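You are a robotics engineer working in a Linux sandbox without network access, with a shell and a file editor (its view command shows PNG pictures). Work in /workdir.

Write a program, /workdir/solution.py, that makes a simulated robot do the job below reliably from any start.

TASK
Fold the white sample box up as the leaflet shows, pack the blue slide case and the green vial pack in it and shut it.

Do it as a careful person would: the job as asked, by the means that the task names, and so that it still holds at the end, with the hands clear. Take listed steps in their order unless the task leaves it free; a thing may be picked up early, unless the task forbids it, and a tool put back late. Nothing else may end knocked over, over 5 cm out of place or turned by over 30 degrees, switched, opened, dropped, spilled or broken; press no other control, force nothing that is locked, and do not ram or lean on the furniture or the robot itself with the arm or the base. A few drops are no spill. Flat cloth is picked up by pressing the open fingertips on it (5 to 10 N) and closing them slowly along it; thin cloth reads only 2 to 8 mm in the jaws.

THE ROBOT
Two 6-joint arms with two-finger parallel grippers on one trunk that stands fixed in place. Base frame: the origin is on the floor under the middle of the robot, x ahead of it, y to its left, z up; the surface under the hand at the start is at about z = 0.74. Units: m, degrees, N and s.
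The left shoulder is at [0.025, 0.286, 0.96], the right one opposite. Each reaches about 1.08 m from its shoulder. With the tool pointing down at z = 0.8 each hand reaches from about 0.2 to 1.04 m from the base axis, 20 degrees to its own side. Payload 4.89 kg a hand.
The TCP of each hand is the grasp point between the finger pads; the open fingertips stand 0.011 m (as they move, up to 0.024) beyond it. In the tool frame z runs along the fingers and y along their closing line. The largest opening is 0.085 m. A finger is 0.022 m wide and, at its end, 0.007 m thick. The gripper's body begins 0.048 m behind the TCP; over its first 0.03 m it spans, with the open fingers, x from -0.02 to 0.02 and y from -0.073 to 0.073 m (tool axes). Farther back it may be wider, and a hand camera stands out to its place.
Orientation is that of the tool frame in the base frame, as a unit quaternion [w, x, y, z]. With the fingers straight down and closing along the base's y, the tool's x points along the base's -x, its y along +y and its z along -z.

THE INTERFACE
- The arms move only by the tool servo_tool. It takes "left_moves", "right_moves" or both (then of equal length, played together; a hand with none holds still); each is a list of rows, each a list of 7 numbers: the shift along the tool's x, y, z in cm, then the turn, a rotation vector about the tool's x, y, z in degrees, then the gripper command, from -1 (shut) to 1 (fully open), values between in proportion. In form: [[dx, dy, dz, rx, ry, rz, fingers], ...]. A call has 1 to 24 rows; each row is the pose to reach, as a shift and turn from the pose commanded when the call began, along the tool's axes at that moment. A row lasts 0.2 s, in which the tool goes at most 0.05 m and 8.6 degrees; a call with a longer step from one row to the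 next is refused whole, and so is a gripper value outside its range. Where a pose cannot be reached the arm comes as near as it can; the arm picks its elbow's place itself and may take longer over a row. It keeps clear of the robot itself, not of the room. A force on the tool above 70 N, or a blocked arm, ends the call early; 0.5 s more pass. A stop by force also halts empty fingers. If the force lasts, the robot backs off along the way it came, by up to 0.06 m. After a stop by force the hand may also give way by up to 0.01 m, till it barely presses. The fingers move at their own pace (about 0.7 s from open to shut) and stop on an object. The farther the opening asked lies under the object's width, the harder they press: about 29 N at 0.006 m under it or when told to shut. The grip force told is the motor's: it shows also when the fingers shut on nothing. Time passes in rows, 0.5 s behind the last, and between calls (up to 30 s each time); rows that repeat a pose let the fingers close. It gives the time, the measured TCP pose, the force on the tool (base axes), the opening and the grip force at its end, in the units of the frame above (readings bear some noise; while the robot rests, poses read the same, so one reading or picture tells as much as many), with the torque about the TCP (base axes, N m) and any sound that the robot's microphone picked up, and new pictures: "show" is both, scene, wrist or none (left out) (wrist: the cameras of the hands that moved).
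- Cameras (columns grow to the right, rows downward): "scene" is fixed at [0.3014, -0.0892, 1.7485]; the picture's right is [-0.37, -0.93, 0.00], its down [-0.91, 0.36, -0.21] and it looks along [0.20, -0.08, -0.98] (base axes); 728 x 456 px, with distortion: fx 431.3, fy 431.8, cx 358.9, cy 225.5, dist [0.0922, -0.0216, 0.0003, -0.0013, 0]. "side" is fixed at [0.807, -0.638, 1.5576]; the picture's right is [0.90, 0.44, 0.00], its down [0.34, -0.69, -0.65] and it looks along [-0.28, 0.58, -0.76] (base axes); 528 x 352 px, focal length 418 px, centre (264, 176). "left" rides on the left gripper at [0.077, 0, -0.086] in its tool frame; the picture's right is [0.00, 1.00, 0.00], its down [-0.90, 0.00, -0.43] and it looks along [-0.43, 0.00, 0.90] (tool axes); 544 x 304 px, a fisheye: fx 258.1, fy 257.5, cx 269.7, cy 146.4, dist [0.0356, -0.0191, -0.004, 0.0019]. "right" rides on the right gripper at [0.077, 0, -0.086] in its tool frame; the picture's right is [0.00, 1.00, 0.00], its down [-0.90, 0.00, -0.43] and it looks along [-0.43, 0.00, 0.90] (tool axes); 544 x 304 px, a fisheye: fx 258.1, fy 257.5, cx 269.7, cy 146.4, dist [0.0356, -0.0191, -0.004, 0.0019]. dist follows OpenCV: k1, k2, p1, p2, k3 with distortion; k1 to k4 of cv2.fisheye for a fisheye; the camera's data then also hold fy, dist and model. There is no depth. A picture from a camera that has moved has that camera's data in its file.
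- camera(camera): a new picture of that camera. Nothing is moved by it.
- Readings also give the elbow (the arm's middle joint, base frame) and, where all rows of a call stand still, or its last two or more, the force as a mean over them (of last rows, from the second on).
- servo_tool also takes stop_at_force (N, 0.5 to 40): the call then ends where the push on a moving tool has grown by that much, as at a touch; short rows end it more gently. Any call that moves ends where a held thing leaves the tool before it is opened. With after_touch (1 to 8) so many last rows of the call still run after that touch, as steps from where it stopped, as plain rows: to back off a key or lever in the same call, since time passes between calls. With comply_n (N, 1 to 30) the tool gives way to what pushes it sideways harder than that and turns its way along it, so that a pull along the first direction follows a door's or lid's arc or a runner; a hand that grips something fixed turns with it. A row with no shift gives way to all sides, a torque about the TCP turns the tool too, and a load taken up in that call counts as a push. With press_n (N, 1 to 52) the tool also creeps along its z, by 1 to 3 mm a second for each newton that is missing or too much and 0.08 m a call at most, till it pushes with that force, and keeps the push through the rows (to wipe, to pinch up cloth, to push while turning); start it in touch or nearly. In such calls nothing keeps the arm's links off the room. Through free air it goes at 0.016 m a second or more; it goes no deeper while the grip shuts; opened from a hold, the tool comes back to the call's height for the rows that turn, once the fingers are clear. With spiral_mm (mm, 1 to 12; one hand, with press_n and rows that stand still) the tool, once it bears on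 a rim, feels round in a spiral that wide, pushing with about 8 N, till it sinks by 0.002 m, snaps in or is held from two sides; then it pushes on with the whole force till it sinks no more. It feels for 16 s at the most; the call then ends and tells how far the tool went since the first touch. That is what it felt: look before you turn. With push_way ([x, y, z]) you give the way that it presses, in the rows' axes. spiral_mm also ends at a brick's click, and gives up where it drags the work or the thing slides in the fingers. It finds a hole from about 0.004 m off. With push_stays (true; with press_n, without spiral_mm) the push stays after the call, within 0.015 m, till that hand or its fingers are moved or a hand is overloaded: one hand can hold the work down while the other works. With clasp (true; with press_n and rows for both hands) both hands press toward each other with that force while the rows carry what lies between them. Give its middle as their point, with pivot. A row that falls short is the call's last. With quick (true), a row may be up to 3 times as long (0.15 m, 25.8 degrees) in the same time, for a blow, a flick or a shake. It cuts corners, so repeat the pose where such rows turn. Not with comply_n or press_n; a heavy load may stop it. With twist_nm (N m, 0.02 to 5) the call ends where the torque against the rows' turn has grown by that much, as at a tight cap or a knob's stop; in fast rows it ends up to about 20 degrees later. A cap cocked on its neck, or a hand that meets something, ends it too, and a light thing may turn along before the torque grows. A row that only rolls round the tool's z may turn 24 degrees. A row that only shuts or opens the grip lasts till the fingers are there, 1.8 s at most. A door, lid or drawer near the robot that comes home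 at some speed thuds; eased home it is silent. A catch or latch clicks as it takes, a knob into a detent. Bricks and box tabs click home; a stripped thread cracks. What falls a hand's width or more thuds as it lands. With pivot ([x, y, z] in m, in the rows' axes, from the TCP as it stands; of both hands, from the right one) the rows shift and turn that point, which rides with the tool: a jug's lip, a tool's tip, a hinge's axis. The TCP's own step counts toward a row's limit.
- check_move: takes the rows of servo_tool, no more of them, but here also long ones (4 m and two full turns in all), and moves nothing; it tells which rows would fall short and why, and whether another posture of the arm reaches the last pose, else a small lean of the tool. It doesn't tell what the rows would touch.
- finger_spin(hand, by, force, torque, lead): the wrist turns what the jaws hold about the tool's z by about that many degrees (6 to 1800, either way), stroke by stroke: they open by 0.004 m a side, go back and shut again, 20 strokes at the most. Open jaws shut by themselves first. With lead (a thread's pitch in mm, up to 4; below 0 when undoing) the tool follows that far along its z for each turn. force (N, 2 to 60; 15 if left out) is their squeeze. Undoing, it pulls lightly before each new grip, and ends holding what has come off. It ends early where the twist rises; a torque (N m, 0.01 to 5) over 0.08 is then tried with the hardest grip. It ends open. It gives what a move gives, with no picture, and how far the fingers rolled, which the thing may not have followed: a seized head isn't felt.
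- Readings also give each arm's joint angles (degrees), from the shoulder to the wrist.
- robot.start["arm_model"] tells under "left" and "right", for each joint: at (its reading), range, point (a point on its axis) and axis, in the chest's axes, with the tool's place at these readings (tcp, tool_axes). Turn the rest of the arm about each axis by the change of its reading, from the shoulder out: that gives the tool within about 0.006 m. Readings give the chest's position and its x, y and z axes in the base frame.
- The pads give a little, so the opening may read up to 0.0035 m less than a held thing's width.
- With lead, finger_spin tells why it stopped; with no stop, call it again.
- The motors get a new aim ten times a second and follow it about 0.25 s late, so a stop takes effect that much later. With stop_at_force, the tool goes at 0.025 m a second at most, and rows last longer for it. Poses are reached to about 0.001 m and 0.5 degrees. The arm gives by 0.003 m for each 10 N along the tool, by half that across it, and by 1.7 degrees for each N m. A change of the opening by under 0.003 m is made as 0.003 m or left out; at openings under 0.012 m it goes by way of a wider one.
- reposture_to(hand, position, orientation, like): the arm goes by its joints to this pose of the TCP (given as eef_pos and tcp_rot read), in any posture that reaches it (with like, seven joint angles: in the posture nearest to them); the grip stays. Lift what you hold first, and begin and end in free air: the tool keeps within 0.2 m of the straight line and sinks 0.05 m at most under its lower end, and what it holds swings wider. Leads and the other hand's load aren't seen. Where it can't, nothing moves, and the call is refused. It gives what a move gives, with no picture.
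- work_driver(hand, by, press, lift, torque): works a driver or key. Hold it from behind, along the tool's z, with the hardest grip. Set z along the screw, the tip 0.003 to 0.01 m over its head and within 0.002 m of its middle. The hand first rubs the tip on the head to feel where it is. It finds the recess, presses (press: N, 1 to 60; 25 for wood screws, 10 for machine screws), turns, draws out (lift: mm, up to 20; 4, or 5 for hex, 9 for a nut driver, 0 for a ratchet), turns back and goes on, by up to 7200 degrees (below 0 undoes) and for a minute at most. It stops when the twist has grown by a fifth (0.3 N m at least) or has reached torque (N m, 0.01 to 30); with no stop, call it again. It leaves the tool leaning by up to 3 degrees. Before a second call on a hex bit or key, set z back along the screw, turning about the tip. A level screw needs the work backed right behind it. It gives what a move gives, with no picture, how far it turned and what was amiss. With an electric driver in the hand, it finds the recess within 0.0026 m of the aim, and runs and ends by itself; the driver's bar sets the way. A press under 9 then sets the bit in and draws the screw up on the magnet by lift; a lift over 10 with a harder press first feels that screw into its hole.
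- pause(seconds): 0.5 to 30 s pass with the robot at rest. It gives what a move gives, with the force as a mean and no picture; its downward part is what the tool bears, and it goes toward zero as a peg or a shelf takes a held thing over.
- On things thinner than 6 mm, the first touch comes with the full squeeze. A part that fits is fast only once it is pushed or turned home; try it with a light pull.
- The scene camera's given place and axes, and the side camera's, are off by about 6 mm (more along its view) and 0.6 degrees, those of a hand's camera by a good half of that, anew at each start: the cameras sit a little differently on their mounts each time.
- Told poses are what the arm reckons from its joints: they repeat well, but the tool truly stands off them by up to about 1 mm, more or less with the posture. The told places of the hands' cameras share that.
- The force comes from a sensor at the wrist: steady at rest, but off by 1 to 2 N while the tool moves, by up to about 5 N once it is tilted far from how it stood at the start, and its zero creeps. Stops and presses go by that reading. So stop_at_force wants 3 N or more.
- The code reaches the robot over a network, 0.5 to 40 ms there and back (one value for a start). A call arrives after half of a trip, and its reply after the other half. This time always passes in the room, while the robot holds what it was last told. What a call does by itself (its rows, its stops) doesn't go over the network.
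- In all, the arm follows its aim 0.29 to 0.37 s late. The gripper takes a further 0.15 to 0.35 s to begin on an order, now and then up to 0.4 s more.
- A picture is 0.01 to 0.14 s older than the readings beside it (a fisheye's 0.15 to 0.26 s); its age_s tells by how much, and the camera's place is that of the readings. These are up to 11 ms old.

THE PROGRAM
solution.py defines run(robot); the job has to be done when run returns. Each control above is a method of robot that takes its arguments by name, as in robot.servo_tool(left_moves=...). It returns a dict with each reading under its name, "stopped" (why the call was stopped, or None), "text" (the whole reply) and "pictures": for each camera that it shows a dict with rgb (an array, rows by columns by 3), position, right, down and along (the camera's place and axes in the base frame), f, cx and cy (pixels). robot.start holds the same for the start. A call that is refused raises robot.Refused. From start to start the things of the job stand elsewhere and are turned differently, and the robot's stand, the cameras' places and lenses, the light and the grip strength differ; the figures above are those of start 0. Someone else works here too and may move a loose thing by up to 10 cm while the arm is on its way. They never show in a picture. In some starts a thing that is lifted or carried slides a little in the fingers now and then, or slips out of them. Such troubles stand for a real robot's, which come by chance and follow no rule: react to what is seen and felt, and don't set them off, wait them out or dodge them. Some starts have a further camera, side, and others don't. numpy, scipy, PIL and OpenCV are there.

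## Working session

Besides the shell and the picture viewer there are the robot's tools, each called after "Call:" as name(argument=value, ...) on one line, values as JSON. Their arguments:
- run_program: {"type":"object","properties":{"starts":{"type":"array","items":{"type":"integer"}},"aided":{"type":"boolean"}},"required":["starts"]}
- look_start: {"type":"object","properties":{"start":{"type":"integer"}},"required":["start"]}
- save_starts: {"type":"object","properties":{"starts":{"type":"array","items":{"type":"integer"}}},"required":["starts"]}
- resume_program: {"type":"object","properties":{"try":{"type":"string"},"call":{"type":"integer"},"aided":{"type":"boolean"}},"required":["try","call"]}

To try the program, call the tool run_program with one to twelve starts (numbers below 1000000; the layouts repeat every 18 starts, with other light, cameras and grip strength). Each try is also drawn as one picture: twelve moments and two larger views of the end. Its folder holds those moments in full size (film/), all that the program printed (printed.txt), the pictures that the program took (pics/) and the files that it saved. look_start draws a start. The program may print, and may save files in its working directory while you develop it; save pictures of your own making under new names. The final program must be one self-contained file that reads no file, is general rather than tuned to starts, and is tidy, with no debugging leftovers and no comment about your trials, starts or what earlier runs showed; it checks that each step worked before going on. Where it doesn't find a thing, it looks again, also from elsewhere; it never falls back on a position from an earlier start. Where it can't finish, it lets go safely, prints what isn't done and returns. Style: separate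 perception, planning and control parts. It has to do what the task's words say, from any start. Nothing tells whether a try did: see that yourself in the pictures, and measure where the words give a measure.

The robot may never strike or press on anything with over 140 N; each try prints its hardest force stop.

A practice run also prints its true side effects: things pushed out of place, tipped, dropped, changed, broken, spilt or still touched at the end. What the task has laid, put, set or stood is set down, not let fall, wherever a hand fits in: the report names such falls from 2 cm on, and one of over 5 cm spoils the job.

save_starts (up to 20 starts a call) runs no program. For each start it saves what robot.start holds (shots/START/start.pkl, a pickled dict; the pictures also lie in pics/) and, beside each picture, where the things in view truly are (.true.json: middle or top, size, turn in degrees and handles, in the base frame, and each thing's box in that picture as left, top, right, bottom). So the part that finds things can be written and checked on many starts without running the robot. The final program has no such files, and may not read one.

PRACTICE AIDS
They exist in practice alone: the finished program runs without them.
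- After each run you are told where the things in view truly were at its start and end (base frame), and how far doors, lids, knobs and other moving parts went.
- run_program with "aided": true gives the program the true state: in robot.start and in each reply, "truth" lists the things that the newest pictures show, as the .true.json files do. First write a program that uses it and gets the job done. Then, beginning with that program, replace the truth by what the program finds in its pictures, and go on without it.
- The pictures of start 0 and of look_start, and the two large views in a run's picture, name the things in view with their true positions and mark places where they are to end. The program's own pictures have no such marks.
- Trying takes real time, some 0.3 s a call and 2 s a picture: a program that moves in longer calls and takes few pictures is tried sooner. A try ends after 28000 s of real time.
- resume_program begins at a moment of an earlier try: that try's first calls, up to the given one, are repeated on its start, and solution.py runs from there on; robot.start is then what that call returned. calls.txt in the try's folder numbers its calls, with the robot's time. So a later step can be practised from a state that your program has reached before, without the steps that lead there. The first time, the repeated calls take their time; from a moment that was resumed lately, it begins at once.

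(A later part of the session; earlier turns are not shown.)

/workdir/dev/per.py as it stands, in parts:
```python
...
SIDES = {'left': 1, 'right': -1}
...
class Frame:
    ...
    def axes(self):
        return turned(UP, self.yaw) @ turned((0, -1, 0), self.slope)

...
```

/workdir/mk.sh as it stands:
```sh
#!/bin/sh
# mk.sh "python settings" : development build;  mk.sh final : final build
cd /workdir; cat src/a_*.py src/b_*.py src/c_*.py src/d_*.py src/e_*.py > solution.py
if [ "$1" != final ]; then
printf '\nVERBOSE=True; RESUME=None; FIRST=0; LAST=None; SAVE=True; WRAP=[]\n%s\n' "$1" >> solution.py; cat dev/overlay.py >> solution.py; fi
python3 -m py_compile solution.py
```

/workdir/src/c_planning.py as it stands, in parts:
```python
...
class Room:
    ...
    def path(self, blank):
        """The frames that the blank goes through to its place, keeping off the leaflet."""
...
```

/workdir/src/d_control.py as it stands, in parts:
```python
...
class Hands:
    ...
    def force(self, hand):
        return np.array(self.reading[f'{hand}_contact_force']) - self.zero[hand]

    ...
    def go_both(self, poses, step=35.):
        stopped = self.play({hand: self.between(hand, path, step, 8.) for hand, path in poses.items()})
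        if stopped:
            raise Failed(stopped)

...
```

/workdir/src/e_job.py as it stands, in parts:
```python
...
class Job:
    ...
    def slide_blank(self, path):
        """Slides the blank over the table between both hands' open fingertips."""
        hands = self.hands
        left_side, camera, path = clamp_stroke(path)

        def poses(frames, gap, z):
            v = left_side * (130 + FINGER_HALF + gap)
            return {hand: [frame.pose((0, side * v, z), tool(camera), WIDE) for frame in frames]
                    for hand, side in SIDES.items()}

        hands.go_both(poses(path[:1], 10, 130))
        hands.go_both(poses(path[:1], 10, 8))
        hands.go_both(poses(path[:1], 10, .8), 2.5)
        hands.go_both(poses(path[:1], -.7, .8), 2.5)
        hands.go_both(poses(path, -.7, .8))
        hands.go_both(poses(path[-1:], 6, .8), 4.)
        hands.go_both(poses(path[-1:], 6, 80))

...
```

View /workdir/dev/ends070.png

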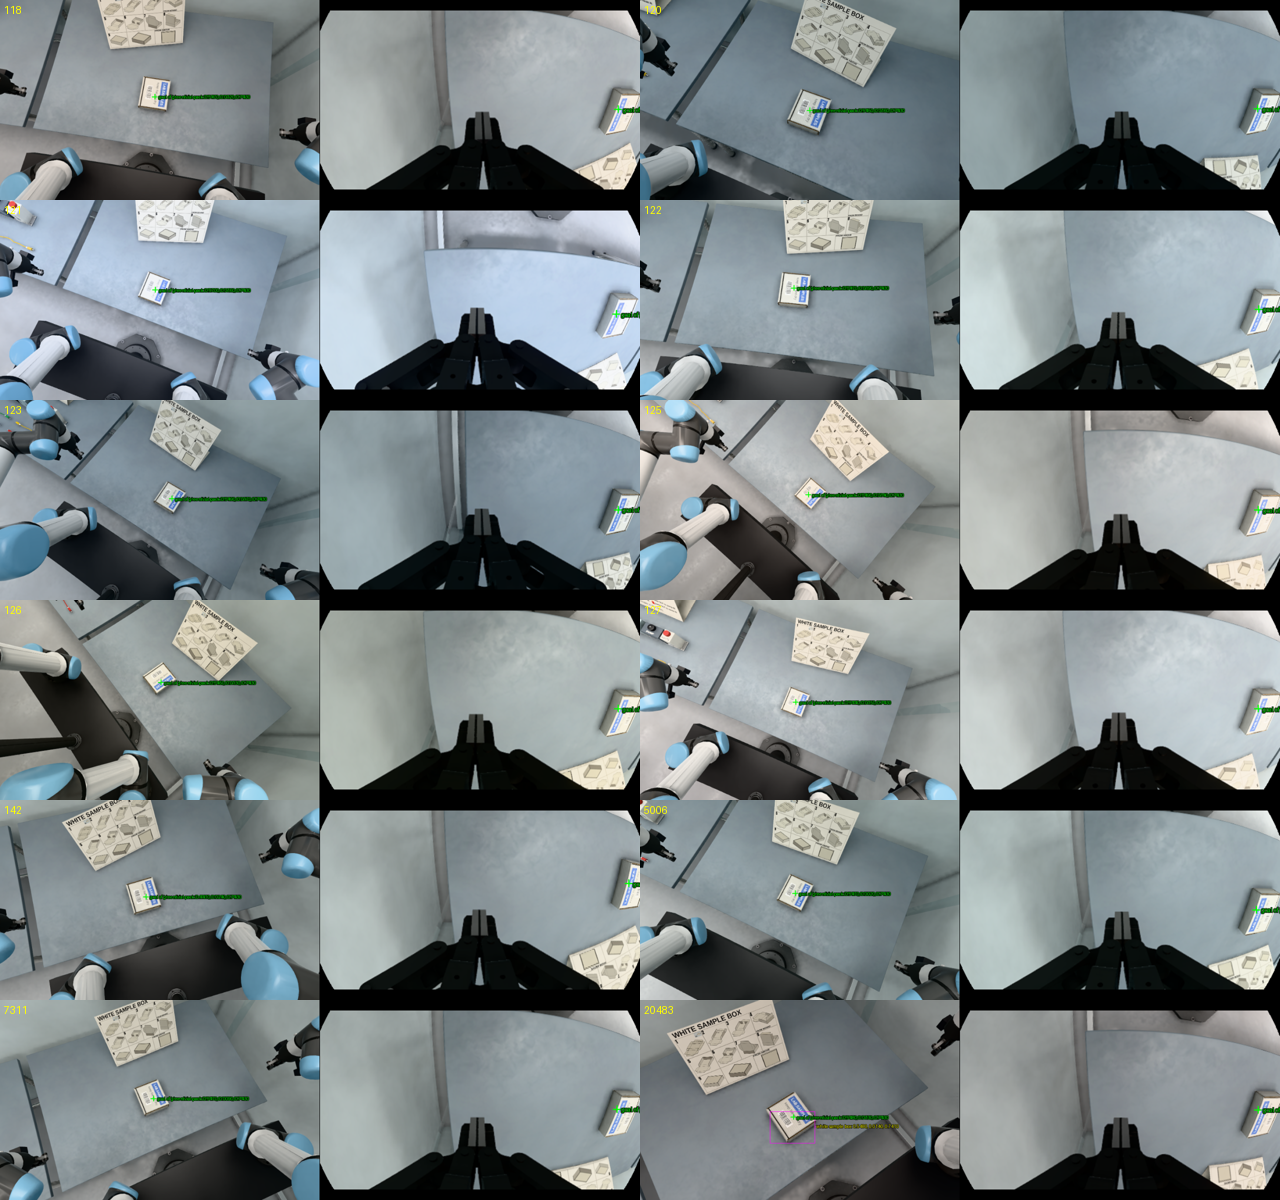

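```bash
cd /workdir; python3 - <<'E'
from PIL import Image, ImageDraw
import glob,os,re
rows=[]
for d,cam in (('069_start124','right'),('070_start127','right'),('070_start118','left'),('070_start125','left')):
    d='/workdir/runs/'+d
    pics=sorted(p for p in os.listdir(d+'/pics') if p.endswith('.png') and not p.startswith('000'))
    n=[int(p[:3]) for p in pics]
    L={int(l.split()[0]):float(l.split()[1]) for l in open(d+'/calls.txt')}
    for i,p in enumerate(pics[:-1]):
        if cam in p and 'scene' in pics[i+1] and 'scene' in pics[i-1] and n[i+1]-n[i]>15:
            nxt=[q for q in pics[i+2:] if cam in q]
            k=[q for j,q in enumerate(pics) if j>i+1 and cam in q and 'scene' in pics[j-1] and n[j]-n[j-1]==4][0]
            print(d,pics[i-1],p,pics[i+1],k,[round(L[c]-L[c-1],1) for c in range(n[i],n[i+1]+1)])
            rows.append([(d,q) for q in (pics[i-1],p,pics[i+1],k)])
out=Image.new('RGB',(4*480,len(rows)*300))
for r,row in enumerate(rows):
    for c,(d,q) in enumerate(row):
        im=Image.open(f'{d}/pics/{q}').convert('RGB').resize((480,300)); ImageDraw.Draw(im).text((4,4),d[-8:]+' '+q,fill='yellow'); out.paste(im,(c*480,r*300))
out.save('/workdir/dev/retries.png')
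E
```

```text
/workdir/runs/069_start124 028_scene.png 033_right.png 059_scene.png 331_right.png [1.9, 0.9, 1.1, 1.8, 1.3, 1.1, 3.1, 1.9, 0.9, 1.1, 1.8, 1.9, 0.9, 1.1, 1.8, 1.1, 0.1, 1.3, 2.7, 1.9, 0.0, 1.1, 3.1, 1.9, 1.3, 0.0, 1.3]
/workdir/runs/070_start127 029_scene.png 034_right.png 059_scene.png 342_right.png [1.0, 1.7, 1.3, 1.1, 3.2, 1.9, 0.8, 1.1, 1.7, 1.8, 0.9, 1.1, 1.6, 1.1, 0.0, 2.5, 2.8, 1.8, 0.1, 1.0, 3.0, 2.1, 1.8, 0.1, 1.2, 1.4]
/workdir/runs/070_start118 311_scene.png 315_left.png 336_scene.png 344_left.png [0.1, 4.8, 0.1, 0.2, 1.9, 1.9, 0.0, 1.1, 3.1, 2.1, 4.9, 0.0, 2.5, 2.9, 2.7, 2.3, 1.5, 4.8, 4.3, 0.0, 2.0, 0.0]
/workdir/runs/070_start125 310_scene.png 314_left.png 334_scene.png 342_left.png [4.6, 0.0, 0.3, 2.7, 1.9, 0.0, 1.0, 3.1, 2.8, 4.5, 0.0, 2.2, 2.9, 2.7, 2.3, 1.5, 5.1, 4.2, 0.1, 1.9, 0.0]
```

View /workdir/dev/retries.png

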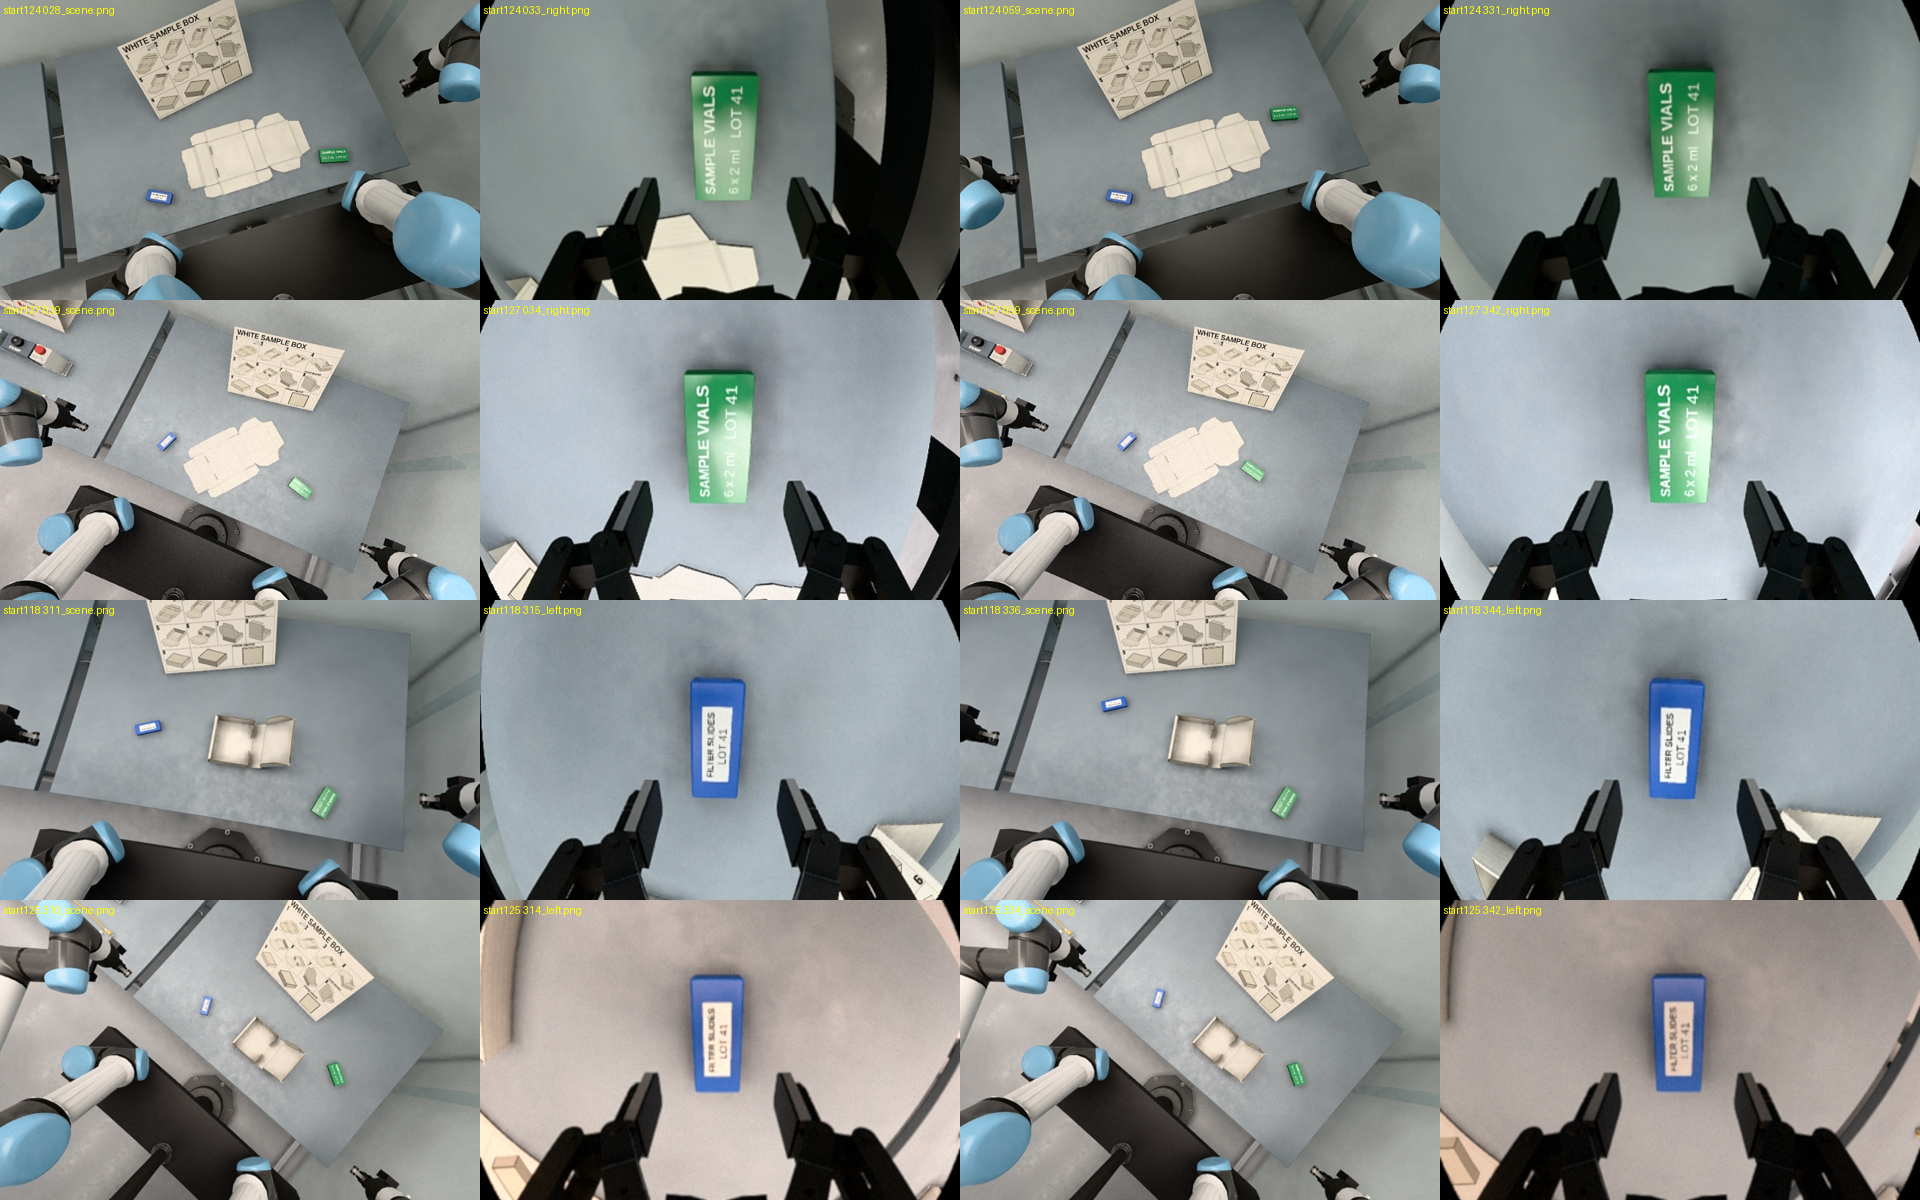

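```bash
cd /workdir; python3 - <<'E'
import os
for d in ('069_start124','070_start127','070_start118','070_start125'):
    L=[l.split() for l in open(f'/workdir/runs/{d}/calls.txt')]
    t=[float(l[1]) for l in L]; k=[l[3] for l in L]
    for i in range(len(L)):
        if k[i]=='check_move':
            j=i+4
            while k[j]!='camera': j+=1
            print(d,'call',i+1,'t',t[i],[round(t[c]-t[c-1],1) for c in range(i+4,min(j,i+13))], 'RETRY' if j-i>12 else '')
E
python3 - <<'E'
from PIL import Image, ImageDraw
import os
rows=[]
for d in ('069_start115','069_start116','069_start114','069_start113'):
    d='/workdir/runs/'+d
    pics=sorted(p for p in os.listdir(d+'/pics') if p.endswith('scene.png') and 20<int(p[:3])<125)
    print(d,pics); rows.append([(d,q) for q in pics[-4:]])
out=Image.new('RGB',(4*480,len(rows)*300))
for r,row in enumerate(rows):
    for c,(d,q) in enumerate(row):
        im=Image.open(f'{d}/pics/{q}').convert('RGB').resize((480,300)); ImageDraw.Draw(im).text((4,4),d[-8:]+' '+q,fill='yellow'); out.paste(im,(c*480,r*300))
out.save('/workdir/dev/slides.png')
E
```

```text
069_start124 call 25 t 44.5 [1.1, 3.1, 2.1, 2.3, 1.9, 0.9, 1.1, 1.8, 1.3] RETRY
069_start124 call 50 t 82.8 [1.1, 3.1, 1.9, 1.3] 
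069_start124 call 269 t 521.8 [1.0, 3.2, 2.3, 2.3] 
069_start124 call 287 t 555.9 [1.0, 3.2, 1.9, 4.1] 
070_start127 call 25 t 47.5 [1.0, 3.1, 2.1, 1.8, 0.9, 1.0, 1.7, 1.3, 1.1] RETRY
070_start127 call 49 t 83.7 [1.0, 3.0, 2.1, 1.8] 
070_start127 call 278 t 544.0 [1.0, 3.1, 2.5, 3.5] 
070_start127 call 296 t 579.7 [1.0, 3.0, 2.1, 4.0] 
070_start118 call 25 t 46.9 [1.1, 3.1, 2.5, 1.1] 
070_start118 call 41 t 73.4 [1.0, 3.1, 2.1, 1.7] 
070_start118 call 272 t 546.0 [1.1, 3.1, 1.9, 1.3, 1.1, 3.1, 1.9, 0.9, 1.1] RETRY
070_start118 call 300 t 592.7 [1.1, 3.1, 2.1, 2.3] 
070_start118 call 318 t 626.6 [1.1, 3.1, 2.1, 4.9] 
070_start125 call 25 t 47.2 [1.0, 3.1, 2.1, 1.1] 
070_start125 call 41 t 72.5 [1.0, 3.0, 2.1, 2.5] 
070_start125 call 271 t 544.5 [1.0, 3.0, 1.3, 1.1, 2.9, 1.9, 0.8, 1.1, 1.8] RETRY
070_start125 call 298 t 586.4 [1.0, 3.1, 1.9, 3.7] 
070_start125 call 316 t 620.3 [1.0, 3.1, 2.8, 4.5] 
/workdir/runs/069_start115 ['024_scene.png', '026_scene.png', '027_scene.png', '029_scene.png', '049_scene.png', '062_scene.png', '075_scene.png', '088_scene.png']
/workdir/runs/069_start116 ['023_scene.png', '025_scene.png', '026_scene.png', '028_scene.png', '048_scene.png', '068_scene.png', '081_scene.png', '094_scene.png']
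/workdir/runs/069_start114 ['023_scene.png', '025_scene.png', '026_scene.png', '028_scene.png', '048_scene.png', '068_scene.png', '087_scene.png', '098_scene.png', '110_scene.png']
/workdir/runs/069_start113 ['023_scene.png', '025_scene.png', '026_scene.png', '028_scene.png', '048_scene.png', '068_scene.png', '080_scene.png', '093_scene.png']
```

View /workdir/dev/slides.png

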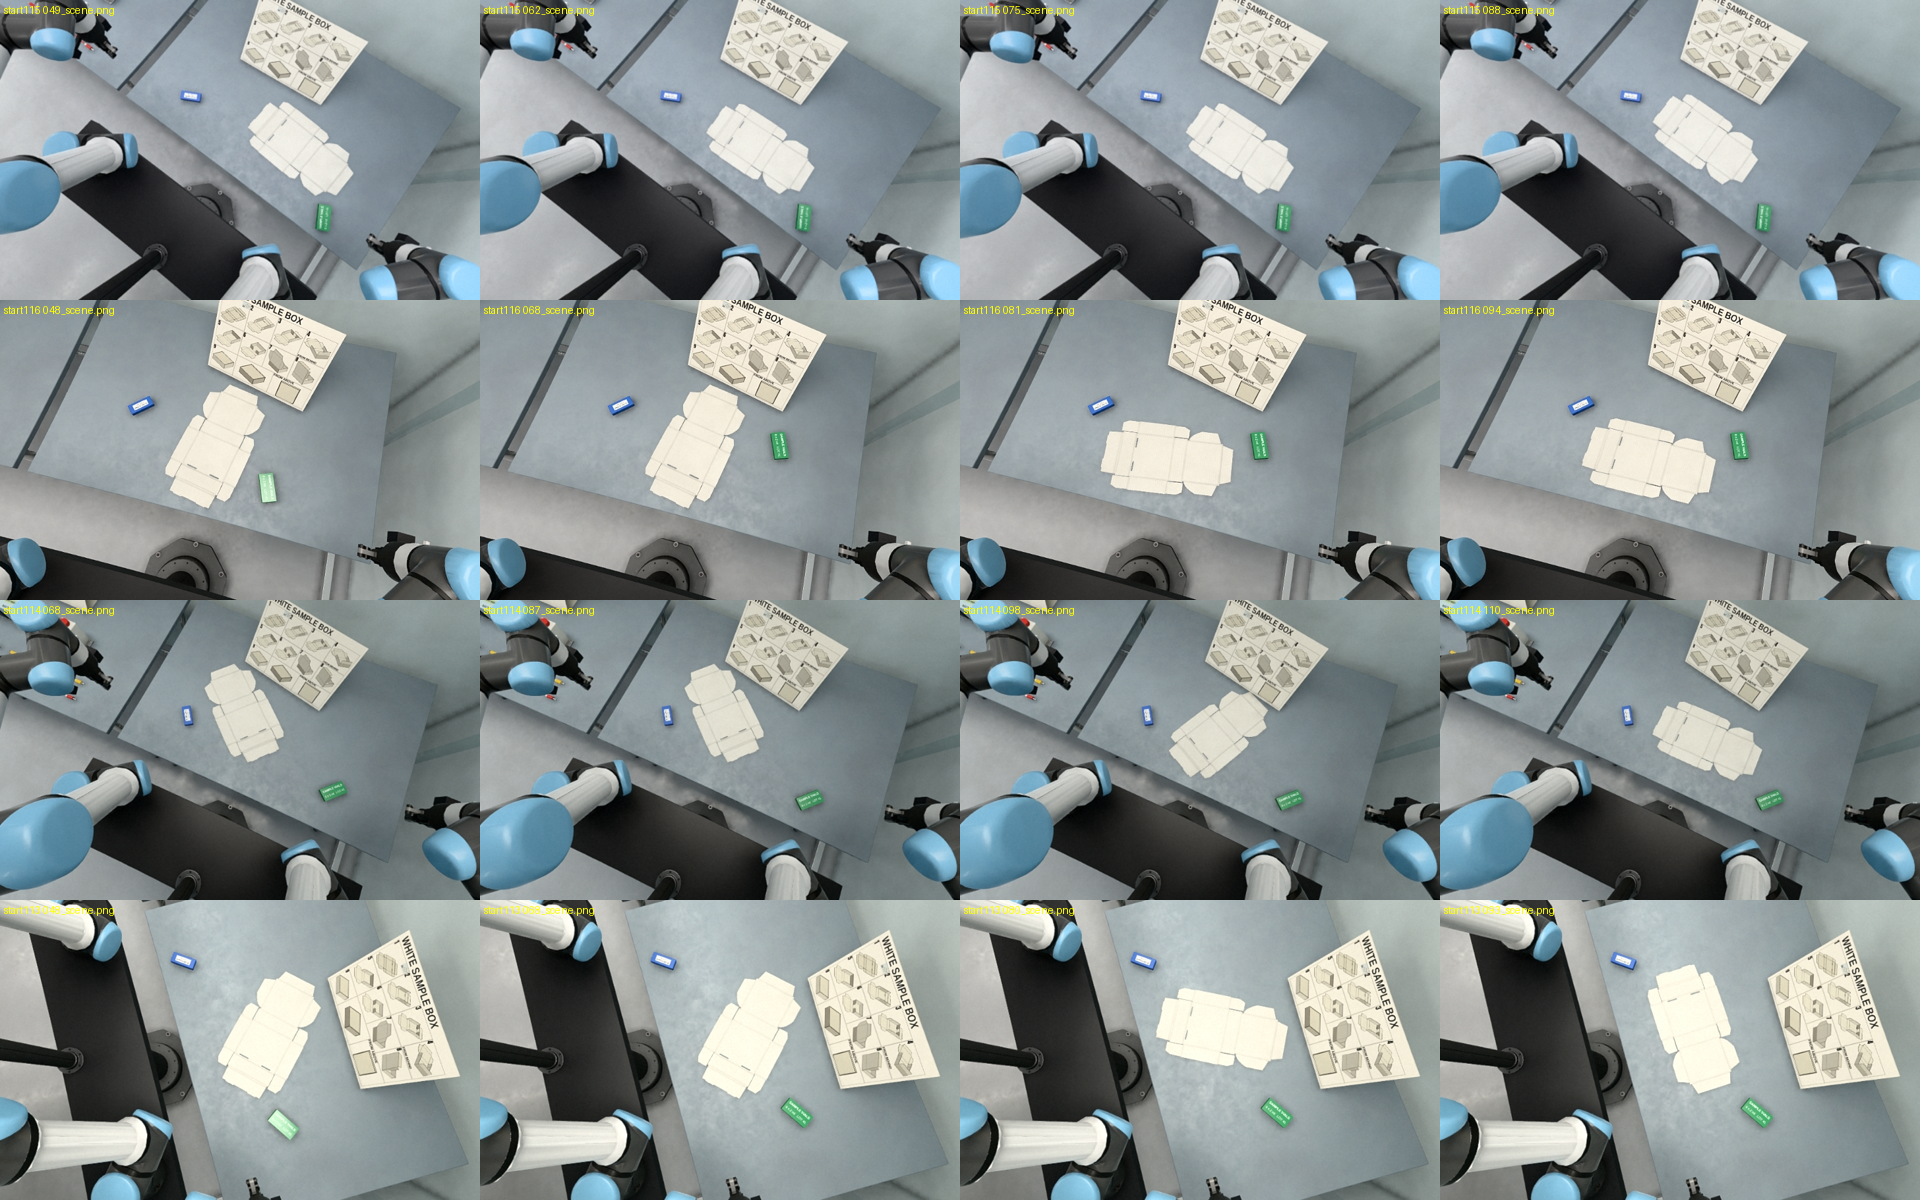

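```bash
cd /workdir; cmp solution.py bak/solution_v2.py && ./mk.sh "LAST=1"; sed -n 1,200p runs/068_start1008/trace.txt | grep -E "^c(5[3-9]|6[0-6]) " | cut -c1-200
```

```text
c53 95s r [-15.0, -310.5, 9.4] F[-0.1, 1.0, 0.5] w56 
c54 96s r [-15.2, -309.9, 89.4] F[0.0, 0.7, 0.4] w56 
c55 99s l [-102.5, 586.4, 250.7] F[-1.1, -0.1, 0.2] w0 r [-6.1, -448.6, 250.6] F[0.1, 1.1, -0.1] w0 
c57 104s l [0.9, 150.9, 128.1] F[-0.6, 0.1, -0.8] w85 r [-0.6, -150.7, 129.2] F[-0.2, 0.5, -0.1] w85 
c58 105s l [0.6, 150.9, 8.1] F[-0.5, -0.5, 0.3] w85 r [-1.1, -151.1, 7.1] F[-0.0, 1.2, 1.0] w85 
c59 107s l [1.0, 150.6, 1.2] F[-0.6, -0.3, 1.3] w85 r [-0.3, -151.2, 0.8] F[0.5, 0.7, 1.2] w85 
c60 108s l [0.2, 140.5, 1.0] F[-0.9, 0.0, 0.4] w85 r [-0.6, -141.1, 0.6] F[0.4, -0.1, 1.1] w85 
c61 114s l [218.5, 111.8, 1.7] F[-0.1, -0.9, -1.2] w85 r [-61.8, 67.9, 0.3] F[-2.5, -2.1, 5.1] w86 
c62 115s l [223.9, 105.3, 2.0] F[-0.2, -0.4, 0.1] w85 r [-58.3, 78.5, 0.4] F[-1.9, -1.5, 4.3] w86 
c63 116s l [231.0, 106.0, 1.9] F[-0.9, -0.5, -0.3] w85 r [-63.0, 78.8, 0.7] F[1.6, -0.1, 3.3] w85 
c64 117s l [230.9, 106.6, 80.6] F[0.4, -0.9, 0.0] w85 r [-64.2, 78.1, 78.0] F[0.0, 0.9, 0.2] w85 
c65 122s l [-103.2, 586.8, 248.8] F[0.1, 0.1, 0.3] w0 r [-7.4, -448.4, 249.2] F[-0.3, 1.1, 0.0] w0 
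```

Call:
run_program(starts=[115,116,124,127], aided=true)

```text
start 115: the program ran to its end; ended at 96 s after 50 calls; force stops 0; side effects: none; picture: runs/071_start115/film.png
truly, at the start (base frame, m): white sample box middle [0.6, -0.149, 0.741], turned 176.0 degrees; blue slide case middle [0.496, 0.315, 0.749], turned 119.0 degrees; white sample box inside top [0.6, -0.15, 0.743], turned 176.0 degrees; green vial pack middle [0.392, -0.266, 0.749], turned 27.0 degrees; white sample box back wall middle [0.593, -0.244, 0.741], turned to -0.0 degrees (shut 90.0, open 0.0); white sample box lid middle [0.587, -0.334, 0.741], turned to 0.0 degrees (shut 90.0, open 0.0); white sample box inner wall middle [0.611, 0.001, 0.741], turned to 0.0 degrees (shut 90.0, open 0.0); white sample box right lid wing middle [0.492, -0.331, 0.741], turned to 0.0 degrees (shut 90.0, open 0.0); white sample box right back ear middle [0.488, -0.236, 0.741], turned to 0.0 degrees (shut 90.0, open 0.0); white sample box left lid wing middle [0.682, -0.344, 0.741], turned to 0.0 degrees (shut 90.0, open 0.0); white sample box left back ear middle [0.699, -0.251, 0.741], turned to 0.0 degrees (shut 90.0, open 0.0); white sample box lid flap middle [0.581, -0.42, 0.741], turned to 0.0 degrees (shut 90.0, open 0.0); white sample box wall top middle [0.609, -0.026, 0.741], turned to -0.0 degrees (shut 90.0, open 0.0); white sample box front wall middle [0.607, -0.053, 0.741], turned to -0.0 degrees (shut 90.0, open 0.0); white sample box right side middle [0.495, -0.141, 0.741], turned to -0.0 degrees (shut 90.0, open 0.0); box leaflet middle [0.889, 0.048, 0.873], turned -85.0 degrees
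truly, at the end (base frame, m): white sample box middle [0.539, 0.003, 0.742], turned 180.0 degrees; blue slide case middle [0.496, 0.315, 0.749], turned 119.0 degrees; white sample box inside top [0.539, 0.001, 0.743], turned 180.0 degrees; green vial pack middle [0.414, -0.44, 0.749], turned 26.0 degrees; white sample box lid flap middle [0.539, -0.269, 0.741], turned to 0.0 degrees (shut 90.0, open 0.0); white sample box right lid wing middle [0.444, -0.186, 0.742], turned to 0.0 degrees (shut 90.0, open 0.0)
truly, parts that move: white sample box back wall turns from 90 (shut) to 0 (open) degrees: -0 at the start, -0.1 to -0 on the way, -0.1 at the end; white sample box lid turns from 90 (shut) to 0 (open) degrees: 0 at the start, 0 to 0 on the way, 0 at the end; white sample box inner wall turns from 90 (shut) to 0 (open) degrees: 0 at the start, 0 to 0 on the way, -0 at the end; white sample box right lid wing turns from 90 (shut) to 0 (open) degrees: 0 at the start, 0 to 0 on the way, 0 at the end; white sample box right back ear turns from 90 (shut) to 0 (open) degrees: 0 at the start, 0 to 0 on the way, 0 at the end; white sample box left lid wing turns from 90 (shut) to 0 (open) degrees: 0 at the start, 0 to 0 on the way, 0 at the end; white sample box left back ear turns from 90 (shut) to 0 (open) degrees: 0 at the start, 0 to 0.1 on the way, 0.1 at the end; white sample box lid flap turns from 90 (shut) to 0 (open) degrees: 0 at the start, 0 to 0 on the way, 0 at the end
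96s c50 == 0  box[0, -1],0
96s c50 DONE  box[0, -1],0

start 116: the program ran to its end; ended at 146 s after 76 calls; force stops 0; side effects: none; picture: runs/071_start116/film.png
truly, at the start (base frame, m): white sample box middle [0.589, -0.045, 0.741], turned -100.0 degrees; blue slide case middle [0.687, 0.229, 0.749], turned 134.0 degrees; white sample box inside top [0.591, -0.046, 0.743], turned -100.0 degrees; green vial pack middle [0.528, -0.272, 0.749], turned -160.0 degrees; white sample box left front ear middle [0.512, 0.075, 0.741], turned to -0.0 degrees (shut 90.0, open 0.0); white sample box left side middle [0.608, 0.059, 0.741], turned to -0.0 degrees (shut 90.0, open 0.0); white sample box wall top middle [0.468, -0.024, 0.741], turned to -0.0 degrees (shut 90.0, open 0.0); white sample box front wall middle [0.495, -0.029, 0.741], turned to -0.0 degrees (shut 90.0, open 0.0); white sample box inner wall middle [0.441, -0.019, 0.741], turned to 0.0 degrees (shut 90.0, open 0.0); white sample box left back ear middle [0.701, 0.042, 0.741], turned to 0.0 degrees (shut 90.0, open 0.0); white sample box right back ear middle [0.665, -0.166, 0.741], turned to 0.0 degrees (shut 90.0, open 0.0); white sample box right side middle [0.571, -0.149, 0.741], turned to -0.0 degrees (shut 90.0, open 0.0); white sample box right lid wing middle [0.759, -0.172, 0.741], turned to 0.0 degrees (shut 90.0, open 0.0); white sample box back wall middle [0.684, -0.062, 0.741], turned to -0.0 degrees (shut 90.0, open 0.0); white sample box right front ear middle [0.475, -0.132, 0.741], turned to -0.0 degrees (shut 90.0, open 0.0); white sample box left lid wing middle [0.792, 0.016, 0.741], turned to 0.0 degrees (shut 90.0, open 0.0)
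truly, at the end (base frame, m): white sample box middle [0.571, 0.01, 0.742], turned -180.0 degrees; blue slide case middle [0.709, 0.262, 0.749], turned 134.0 degrees; white sample box inside top [0.571, 0.009, 0.743], turned -180.0 degrees; green vial pack middle [0.709, -0.351, 0.749], turned -160.0 degrees; white sample box lid flap middle [0.572, -0.262, 0.742], turned to 0.0 degrees (shut 90.0, open 0.0); white sample box right lid wing middle [0.476, -0.179, 0.742], turned to 0.0 degrees (shut 90.0, open 0.0)
truly, parts that move: white sample box left front ear turns from 90 (shut) to 0 (open) degrees: -0 at the start, -0 to 0.1 on the way, 0.1 at the end; white sample box left side turns from 90 (shut) to 0 (open) degrees: -0 at the start, -0 to 2.4 on the way, -0 at the end; white sample box wall top turns from 90 (shut) to 0 (open) degrees: -0 at the start, -0 to -0 on the way, 0 at the end; white sample box front wall turns from 90 (shut) to 0 (open) degrees: -0 at the start, -0 to 0.1 on the way, 0.1 at the end; white sample box inner wall turns from 90 (shut) to 0 (open) degrees: 0 at the start, 0 to 0 on the way, -0 at the end; white sample box left back ear turns from 90 (shut) to 0 (open) degrees: 0 at the start, 0 to 2.8 on the way, 0 at the end; white sample box right back ear turns from 90 (shut) to 0 (open) degrees: 0 at the start, 0 to 0.1 on the way, 0.1 at the end; white sample box right side turns from 90 (shut) to 0 (open) degrees: -0 at the start, -0 to -0 on the way, -0 at the end
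146s c76 == 0  box[0, -1],-0
146s c76 DONE  box[0, -1],-0

start 124: the program ran to its end; ended at 73 s after 40 calls; force stops 0; side effects: none; picture: runs/071_start124/film.png
truly, at the start (base frame, m): white sample box middle [0.435, 0.02, 0.741], turned -179.0 degrees; blue slide case middle [0.359, 0.304, 0.749], turned -116.0 degrees; white sample box inside top [0.435, 0.018, 0.743], turned -179.0 degrees; green vial pack middle [0.33, -0.343, 0.749], turned -102.0 degrees; white sample box inner wall middle [0.431, 0.17, 0.741], turned to 0.0 degrees (shut 90.0, open 0.0); white sample box left front ear middle [0.538, 0.12, 0.741], turned to -0.0 degrees (shut 90.0, open 0.0); white sample box wall top middle [0.432, 0.143, 0.741], turned to -0.0 degrees (shut 90.0, open 0.0); white sample box front wall middle [0.432, 0.116, 0.741], turned to -0.0 degrees (shut 90.0, open 0.0); white sample box left lid wing middle [0.534, -0.167, 0.741], turned to 0.0 degrees (shut 90.0, open 0.0); white sample box left side middle [0.54, 0.022, 0.741], turned to -0.0 degrees (shut 90.0, open 0.0); white sample box right front ear middle [0.327, 0.115, 0.741], turned to -0.0 degrees (shut 90.0, open 0.0); white sample box lid flap middle [0.44, -0.252, 0.741], turned to 0.0 degrees (shut 90.0, open 0.0); white sample box left back ear middle [0.542, -0.073, 0.741], turned to 0.0 degrees (shut 90.0, open 0.0); box leaflet middle [0.799, 0.065, 0.873], turned -76.0 degrees; white sample box lid middle [0.438, -0.166, 0.741], turned to 0.0 degrees (shut 90.0, open 0.0); white sample box right side middle [0.329, 0.018, 0.741], turned to -0.0 degrees (shut 90.0, open 0.0)
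truly, at the end (base frame, m): white sample box middle [0.435, 0.02, 0.741], turned -179.0 degrees; blue slide case middle [0.359, 0.304, 0.749], turned -116.0 degrees; white sample box inside top [0.435, 0.018, 0.743], turned -179.0 degrees; green vial pack middle [0.557, -0.382, 0.749], turned -102.0 degrees; white sample box lid flap middle [0.44, -0.252, 0.741], turned to 0.0 degrees (shut 90.0, open 0.0); white sample box inner wall middle [0.431, 0.17, 0.741], turned to 0.0 degrees (shut 90.0, open 0.0); white sample box right lid wing middle [0.343, -0.171, 0.741], turned to 0.0 degrees (shut 90.0, open 0.0); white sample box lid middle [0.438, -0.166, 0.741], turned to 0.0 degrees (shut 90.0, open 0.0)
truly, parts that move: white sample box inner wall turns from 90 (shut) to 0 (open) degrees: 0 at the start, 0 to 0 on the way, 0 at the end; white sample box left front ear turns from 90 (shut) to 0 (open) degrees: -0 at the start, -0 to -0 on the way, -0 at the end; white sample box wall top turns from 90 (shut) to 0 (open) degrees: -0 at the start, -0 to -0 on the way, -0 at the end; white sample box front wall turns from 90 (shut) to 0 (open) degrees: -0 at the start, -0 to -0 on the way, -0 at the end; white sample box left lid wing turns from 90 (shut) to 0 (open) degrees: 0 at the start, 0 to 0 on the way, 0 at the end; white sample box left side turns from 90 (shut) to 0 (open) degrees: -0 at the start, -0 to -0 on the way, -0 at the end; white sample box right front ear turns from 90 (shut) to 0 (open) degrees: -0 at the start, -0 to -0 on the way, -0 at the end; white sample box lid flap turns from 90 (shut) to 0 (open) degrees: 0 at the start, 0 to 0 on the way, 0 at the end
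73s c40 == 0  box[0, 0],-0
73s c40 DONE  box[0, 0],-0

start 127: the program ran to its end; ended at 96 s after 50 calls; force stops 0; side effects: none; picture: runs/071_start127/film.png
truly, at the start (base frame, m): white sample box middle [0.495, 0.045, 0.741], turned -128.0 degrees; blue slide case middle [0.475, 0.325, 0.749], turned 160.0 degrees; white sample box inside top [0.496, 0.044, 0.743], turned -128.0 degrees; green vial pack middle [0.518, -0.324, 0.749], turned -105.0 degrees; white sample box right lid wing middle [0.584, -0.147, 0.741], turned to 0.0 degrees (shut 90.0, open 0.0); white sample box lid flap middle [0.708, -0.124, 0.741], turned to 0.0 degrees (shut 90.0, open 0.0); white sample box lid middle [0.641, -0.071, 0.741], turned to 0.0 degrees (shut 90.0, open 0.0); white sample box right back ear middle [0.504, -0.097, 0.741], turned to 0.0 degrees (shut 90.0, open 0.0); white sample box left front ear middle [0.484, 0.188, 0.741], turned to -0.0 degrees (shut 90.0, open 0.0); white sample box left side middle [0.56, 0.128, 0.741], turned to -0.0 degrees (shut 90.0, open 0.0); white sample box back wall middle [0.57, -0.014, 0.741], turned to -0.0 degrees (shut 90.0, open 0.0); white sample box left lid wing middle [0.702, 0.002, 0.741], turned to 0.0 degrees (shut 90.0, open 0.0); white sample box left back ear middle [0.635, 0.069, 0.741], turned to 0.0 degrees (shut 90.0, open 0.0); box leaflet middle [0.944, -0.028, 0.873], turned -81.0 degrees; white sample box right side middle [0.429, -0.038, 0.741], turned to -0.0 degrees (shut 90.0, open 0.0); white sample box front wall middle [0.42, 0.104, 0.741], turned to -0.0 degrees (shut 90.0, open 0.0)
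truly, at the end (base frame, m): white sample box middle [0.538, 0.014, 0.742], turned -178.0 degrees; blue slide case middle [0.475, 0.325, 0.749], turned 160.0 degrees; white sample box inside top [0.538, 0.012, 0.743], turned -178.0 degrees; green vial pack middle [0.414, -0.382, 0.749], turned -105.0 degrees; white sample box lid flap middle [0.548, -0.258, 0.742], turned to 0.0 degrees (shut 90.0, open 0.0); white sample box right lid wing middle [0.45, -0.179, 0.742], turned to 0.0 degrees (shut 90.0, open 0.0)
truly, parts that move: white sample box right lid wing turns from 90 (shut) to 0 (open) degrees: 0 at the start, 0 to 0 on the way, 0 at the end; white sample box lid flap turns from 90 (shut) to 0 (open) degrees: 0 at the start, 0 to 0 on the way, 0 at the end; white sample box lid turns from 90 (shut) to 0 (open) degrees: 0 at the start, 0 to 0 on the way, 0 at the end; white sample box right back ear turns from 90 (shut) to 0 (open) degrees: 0 at the start, 0 to 0.1 on the way, 0.1 at the end; white sample box left front ear turns from 90 (shut) to 0 (open) degrees: -0 at the start, -0 to -0 on the way, 0 at the end; white sample box left side turns from 90 (shut) to 0 (open) degrees: -0 at the start, -0.1 to -0 on the way, -0.1 at the end; white sample box back wall turns from 90 (shut) to 0 (open) degrees: -0 at the start, -0 to -0 on the way, -0 at the end; white sample box left lid wing turns from 90 (shut) to 0 (open) degrees: 0 at the start, 0 to 0 on the way, 0 at the end
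96s c50 == 0  box[-1, 0],-0
96s c50 DONE  box[-1, 0],-0
```

```bash
cd /workdir; for s in 115 116 127; do echo "## $s"; grep -E "^c[0-9]+ [0-9]+s l .* r .*w8[4-6]|^  box" runs/071_start$s/trace.txt | cut -c1-200; done; sed -n 38,72p runs/069_start115/calls.txt | awk '{printf "%s:%s%s ", $1,$2,substr($4,1,1)}'
```

```text
## 115
  box scene share 1.00  at 600,-149,-94 
  box scene share 1.00  at 600,-149,-94 
  box scene share 1.00  at 600,-149,-94 
c41 78s l [0.3, -151.6, 129.2] F[-0.7, 0.8, 0.1] w85 r [-0.5, 150.0, 128.5] F[-0.2, -0.0, 0.0] w85 
c42 80s l [0.1, -151.4, 7.9] F[0.0, 0.9, 0.7] w85 r [-0.9, 150.4, 6.5] F[0.3, 0.4, 0.0] w85 
c43 81s l [-0.2, -151.6, 0.8] F[-0.8, 0.6, 0.6] w85 r [-1.0, 150.5, 0.7] F[0.0, 0.0, 1.9] w85 
c44 82s l [0.3, -141.1, 0.5] F[0.4, -2.2, -0.5] w85 r [-0.8, 139.7, 0.8] F[1.1, 2.9, 3.3] w85 
c45 88s l [-137.7, -210.0, 1.0] F[1.0, -3.9, 0.6] w85 r [-157.3, 70.5, 0.6] F[0.9, 5.0, 2.2] w86 
c46 89s l [-143.8, -213.0, 1.0] F[1.2, -4.3, 0.3] w85 r [-164.2, 67.2, 0.8] F[0.2, 5.2, 2.5] w86 
c47 90s l [-143.6, -218.6, 0.7] F[0.1, 1.0, 1.0] w85 r [-165.4, 72.0, 0.5] F[0.3, -2.0, 3.4] w85 
c48 91s l [-143.7, -218.7, 79.7] F[-0.1, 0.5, -0.5] w85 r [-165.2, 73.2, 78.6] F[0.3, -0.1, 0.0] w85 
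  box scene share 1.00  at 540,3,-90 
## 116
  box scene share 1.00  at 590,-46,-10 
  box scene share 1.00  at 590,-46,-10 
  box scene share 1.00  at 590,-46,-10 
  box scene share 1.00  at 590,-46,-10 
c57 104s l [-0.4, 151.9, 130.3] F[0.4, -0.3, -0.5] w85 r [0.1, -150.4, 128.8] F[-0.2, 0.2, 0.1] w85 
c58 106s l [-0.2, 150.6, 8.3] F[0.2, -0.5, -0.7] w85 r [-0.1, -150.7, 7.2] F[-0.3, -0.2, 0.3] w85 
c59 107s l [-0.5, 150.5, 1.8] F[0.2, -0.2, -0.7] w85 r [0.4, -150.4, 0.4] F[-0.3, 0.4, 1.2] w85 
c60 109s l [-0.2, 140.2, 1.8] F[-0.3, 2.5, -0.5] w85 r [-0.2, -140.4, 0.6] F[-0.5, -2.3, 0.5] w85 
c61 114s l [112.1, 83.4, 3.9] F[13.9, -0.9, -0.3] w85 r [-164.8, 1.4, 0.2] F[-13.8, -3.2, 5.8] w86 Ls=2 Lbe=3
c62 116s l [113.3, 75.1, 3.4] F[11.9, -2.2, -0.4] w85 r [-171.1, 27.8, 0.1] F[-11.6, -0.7, 5.6] w86 Ls=2 Lbe=3
c63 117s l [115.7, 77.3, 1.5] F[-0.3, -0.6, -0.7] w85 r [-172.5, 26.6, 0.3] F[0.3, 1.7, 3.5] w85 
c64 118s l [115.9, 77.0, 80.5] F[-0.2, -0.3, -1.3] w85 r [-173.1, 26.2, 78.6] F[0.0, 0.0, -0.4] w85 
  box scene share 1.00  at 571,23,-84 
c67 128s l [0.5, 150.0, 130.6] F[0.6, -0.4, -0.8] w85 r [-0.3, -151.5, 128.3] F[-0.1, -0.4, -0.1] w85 
c68 130s l [0.1, 150.5, 8.9] F[0.4, -0.2, -0.8] w85 r [-0.8, -151.1, 7.1] F[-0.4, 0.0, 0.3] w85 
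c69 131s l [0.2, 150.9, 1.9] F[0.6, -0.4, -0.8] w85 r [-0.5, -150.5, 0.4] F[-0.0, -0.4, 3.3] w85 
c70 133s l [0.6, 140.6, 1.2] F[-0.1, 2.0, -0.9] w85 r [-0.2, -140.8, 0.2] F[-0.4, -3.1, 2.8] w85 
c71 138s l [26.6, 138.3, 1.0] F[0.6, 5.0, -0.7] w85 r [-1.2, -141.7, 0.3] F[-0.1, -4.8, 4.3] w85 
c72 139s l [27.8, 138.2, 1.2] F[0.7, 3.4, -0.7] w85 r [-1.3, -141.7, 0.3] F[0.2, -4.2, 4.0] w85 
c73 140s l [28.2, 144.0, 1.1] F[0.3, -0.5, -0.4] w85 r [-2.8, -146.7, 0.2] F[0.5, 1.7, 3.7] w85 
c74 141s l [28.1, 144.2, 80.3] F[-0.0, -0.3, -1.2] w85 r [-2.5, -148.2, 78.7] F[-0.5, -0.2, -0.1] w85 
  box scene share 1.00  at 572,10,-90 
## 127
  box scene share 1.00  at 495,44,-38 
  box scene share 1.00  at 495,44,-38 
  box scene share 1.00  at 495,44,-38 
c41 78s l [-0.7, 151.2, 129.0] F[0.0, -0.5, 0.0] w85 r [-1.7, -151.9, 129.9] F[0.1, -0.4, 0.4] w85 
c42 79s l [-0.4, 152.0, 6.9] F[0.3, -0.1, 0.1] w85 r [-1.1, -151.3, 7.6] F[0.4, 0.2, 0.5] w85 
c43 80s l [-0.8, 151.6, 0.1] F[0.4, -0.1, 0.4] w85 r [-0.9, -151.5, 1.2] F[0.0, 0.3, 1.0] w85 
c44 82s l [-0.4, 141.3, 0.3] F[-0.3, -0.2, 0.0] w85 r [-0.6, -141.2, 1.1] F[0.1, -0.4, 0.9] w85 
c45 88s l [160.1, 93.4, -0.1] F[-1.3, 1.0, 3.2] w86 r [-54.7, -90.0, 1.0] F[-1.2, -2.0, 3.7] w85 
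c46 89s l [166.0, 88.7, -0.3] F[-0.1, 1.8, 2.3] w86 r [-55.4, -86.9, 1.0] F[-0.4, -2.4, 3.8] w85 
c47 90s l [171.5, 92.4, 0.0] F[-1.9, -1.9, 3.8] w85 r [-59.5, -90.1, 0.7] F[1.6, 0.6, 2.9] w85 
c48 91s l [171.6, 92.3, 78.5] F[-0.1, -0.3, -0.6] w85 r [-60.2, -90.7, 79.7] F[-0.0, -0.1, -0.4] w85 
  box scene share 1.00  at 538,13,-88 
38:67.2s 39:69.5s 40:69.5c 41:75.5s 42:77.0s 43:78.3s 44:80.0s 45:85.6s 46:86.5s 47:87.5s 48:88.9s 49:94.0s 50:94.0c 51:99.9s 52:101.4s 53:102.7s 54:104.4s 55:109.9s 56:110.8s 57:111.9s 58:113.2s 59:118.2s 60:118.2c 61:124.4s 62:126.1s 63:127.4s 64:129.1s 65:134.6s 66:135.5s 67:136.6s 68:137.9s 69:142.8s 70:142.8c 71:147.8s 72:147.8c 
```

```bash
cd /workdir; python3 - <<'E'
p='src/e_job.py'; s=open(p).read()
old=s[s.index("        hands.go_both(poses(path[:1], -.7, .8), 2.5)\n"):s.index("        hands.go_both(poses(path[-1:], 6, .8), 4.)")]
new='''        outward = left_side * path[0].axes[:, 1]
        for gap in (-.3, -.7, -1.1, -1.5, -1.9):
            hands.go_both(poses(path[:1], gap, .8), 2.5)
            if min(side * outward @ hands.force(hand) for hand, side in SIDES.items()) > 2:
                break
        hands.go_both(poses(path, gap, .8))
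'''
s=s.replace(old,new)
s=s.replace('''"""Slides the blank over the table between both hands' open fingertips."""''','''"""Slides the blank over the table between both hands' open fingertips, which close in till both feel it."""''')
open(p,'w').write(s)
E
sed -n '/def slide_blank/,/# Carrying/p' src/e_job.py; ./mk.sh "LAST=1"
```

```text
    def slide_blank(self, path):
        """Slides the blank over the table between both hands' open fingertips, which close in till both feel it."""
        hands = self.hands
        left_side, camera, path = clamp_stroke(path)

        def poses(frames, gap, z):
            v = left_side * (130 + FINGER_HALF + gap)
            return {hand: [frame.pose((0, side * v, z), tool(camera), WIDE) for frame in frames]
                    for hand, side in SIDES.items()}

        hands.go_both(poses(path[:1], 10, 130))
        hands.go_both(poses(path[:1], 10, 8))
        hands.go_both(poses(path[:1], 10, .8), 2.5)
        outward = left_side * path[0].axes[:, 1]
        for gap in (-.3, -.7, -1.1, -1.5, -1.9):
            hands.go_both(poses(path[:1], gap, .8), 2.5)
            if min(side * outward @ hands.force(hand) for hand, side in SIDES.items()) > 2:
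                break
        hands.go_both(poses(path, gap, .8))
        hands.go_both(poses(path[-1:], 6, .8), 4.)
        hands.go_both(poses(path[-1:], 6, 80))

    # Carrying
```

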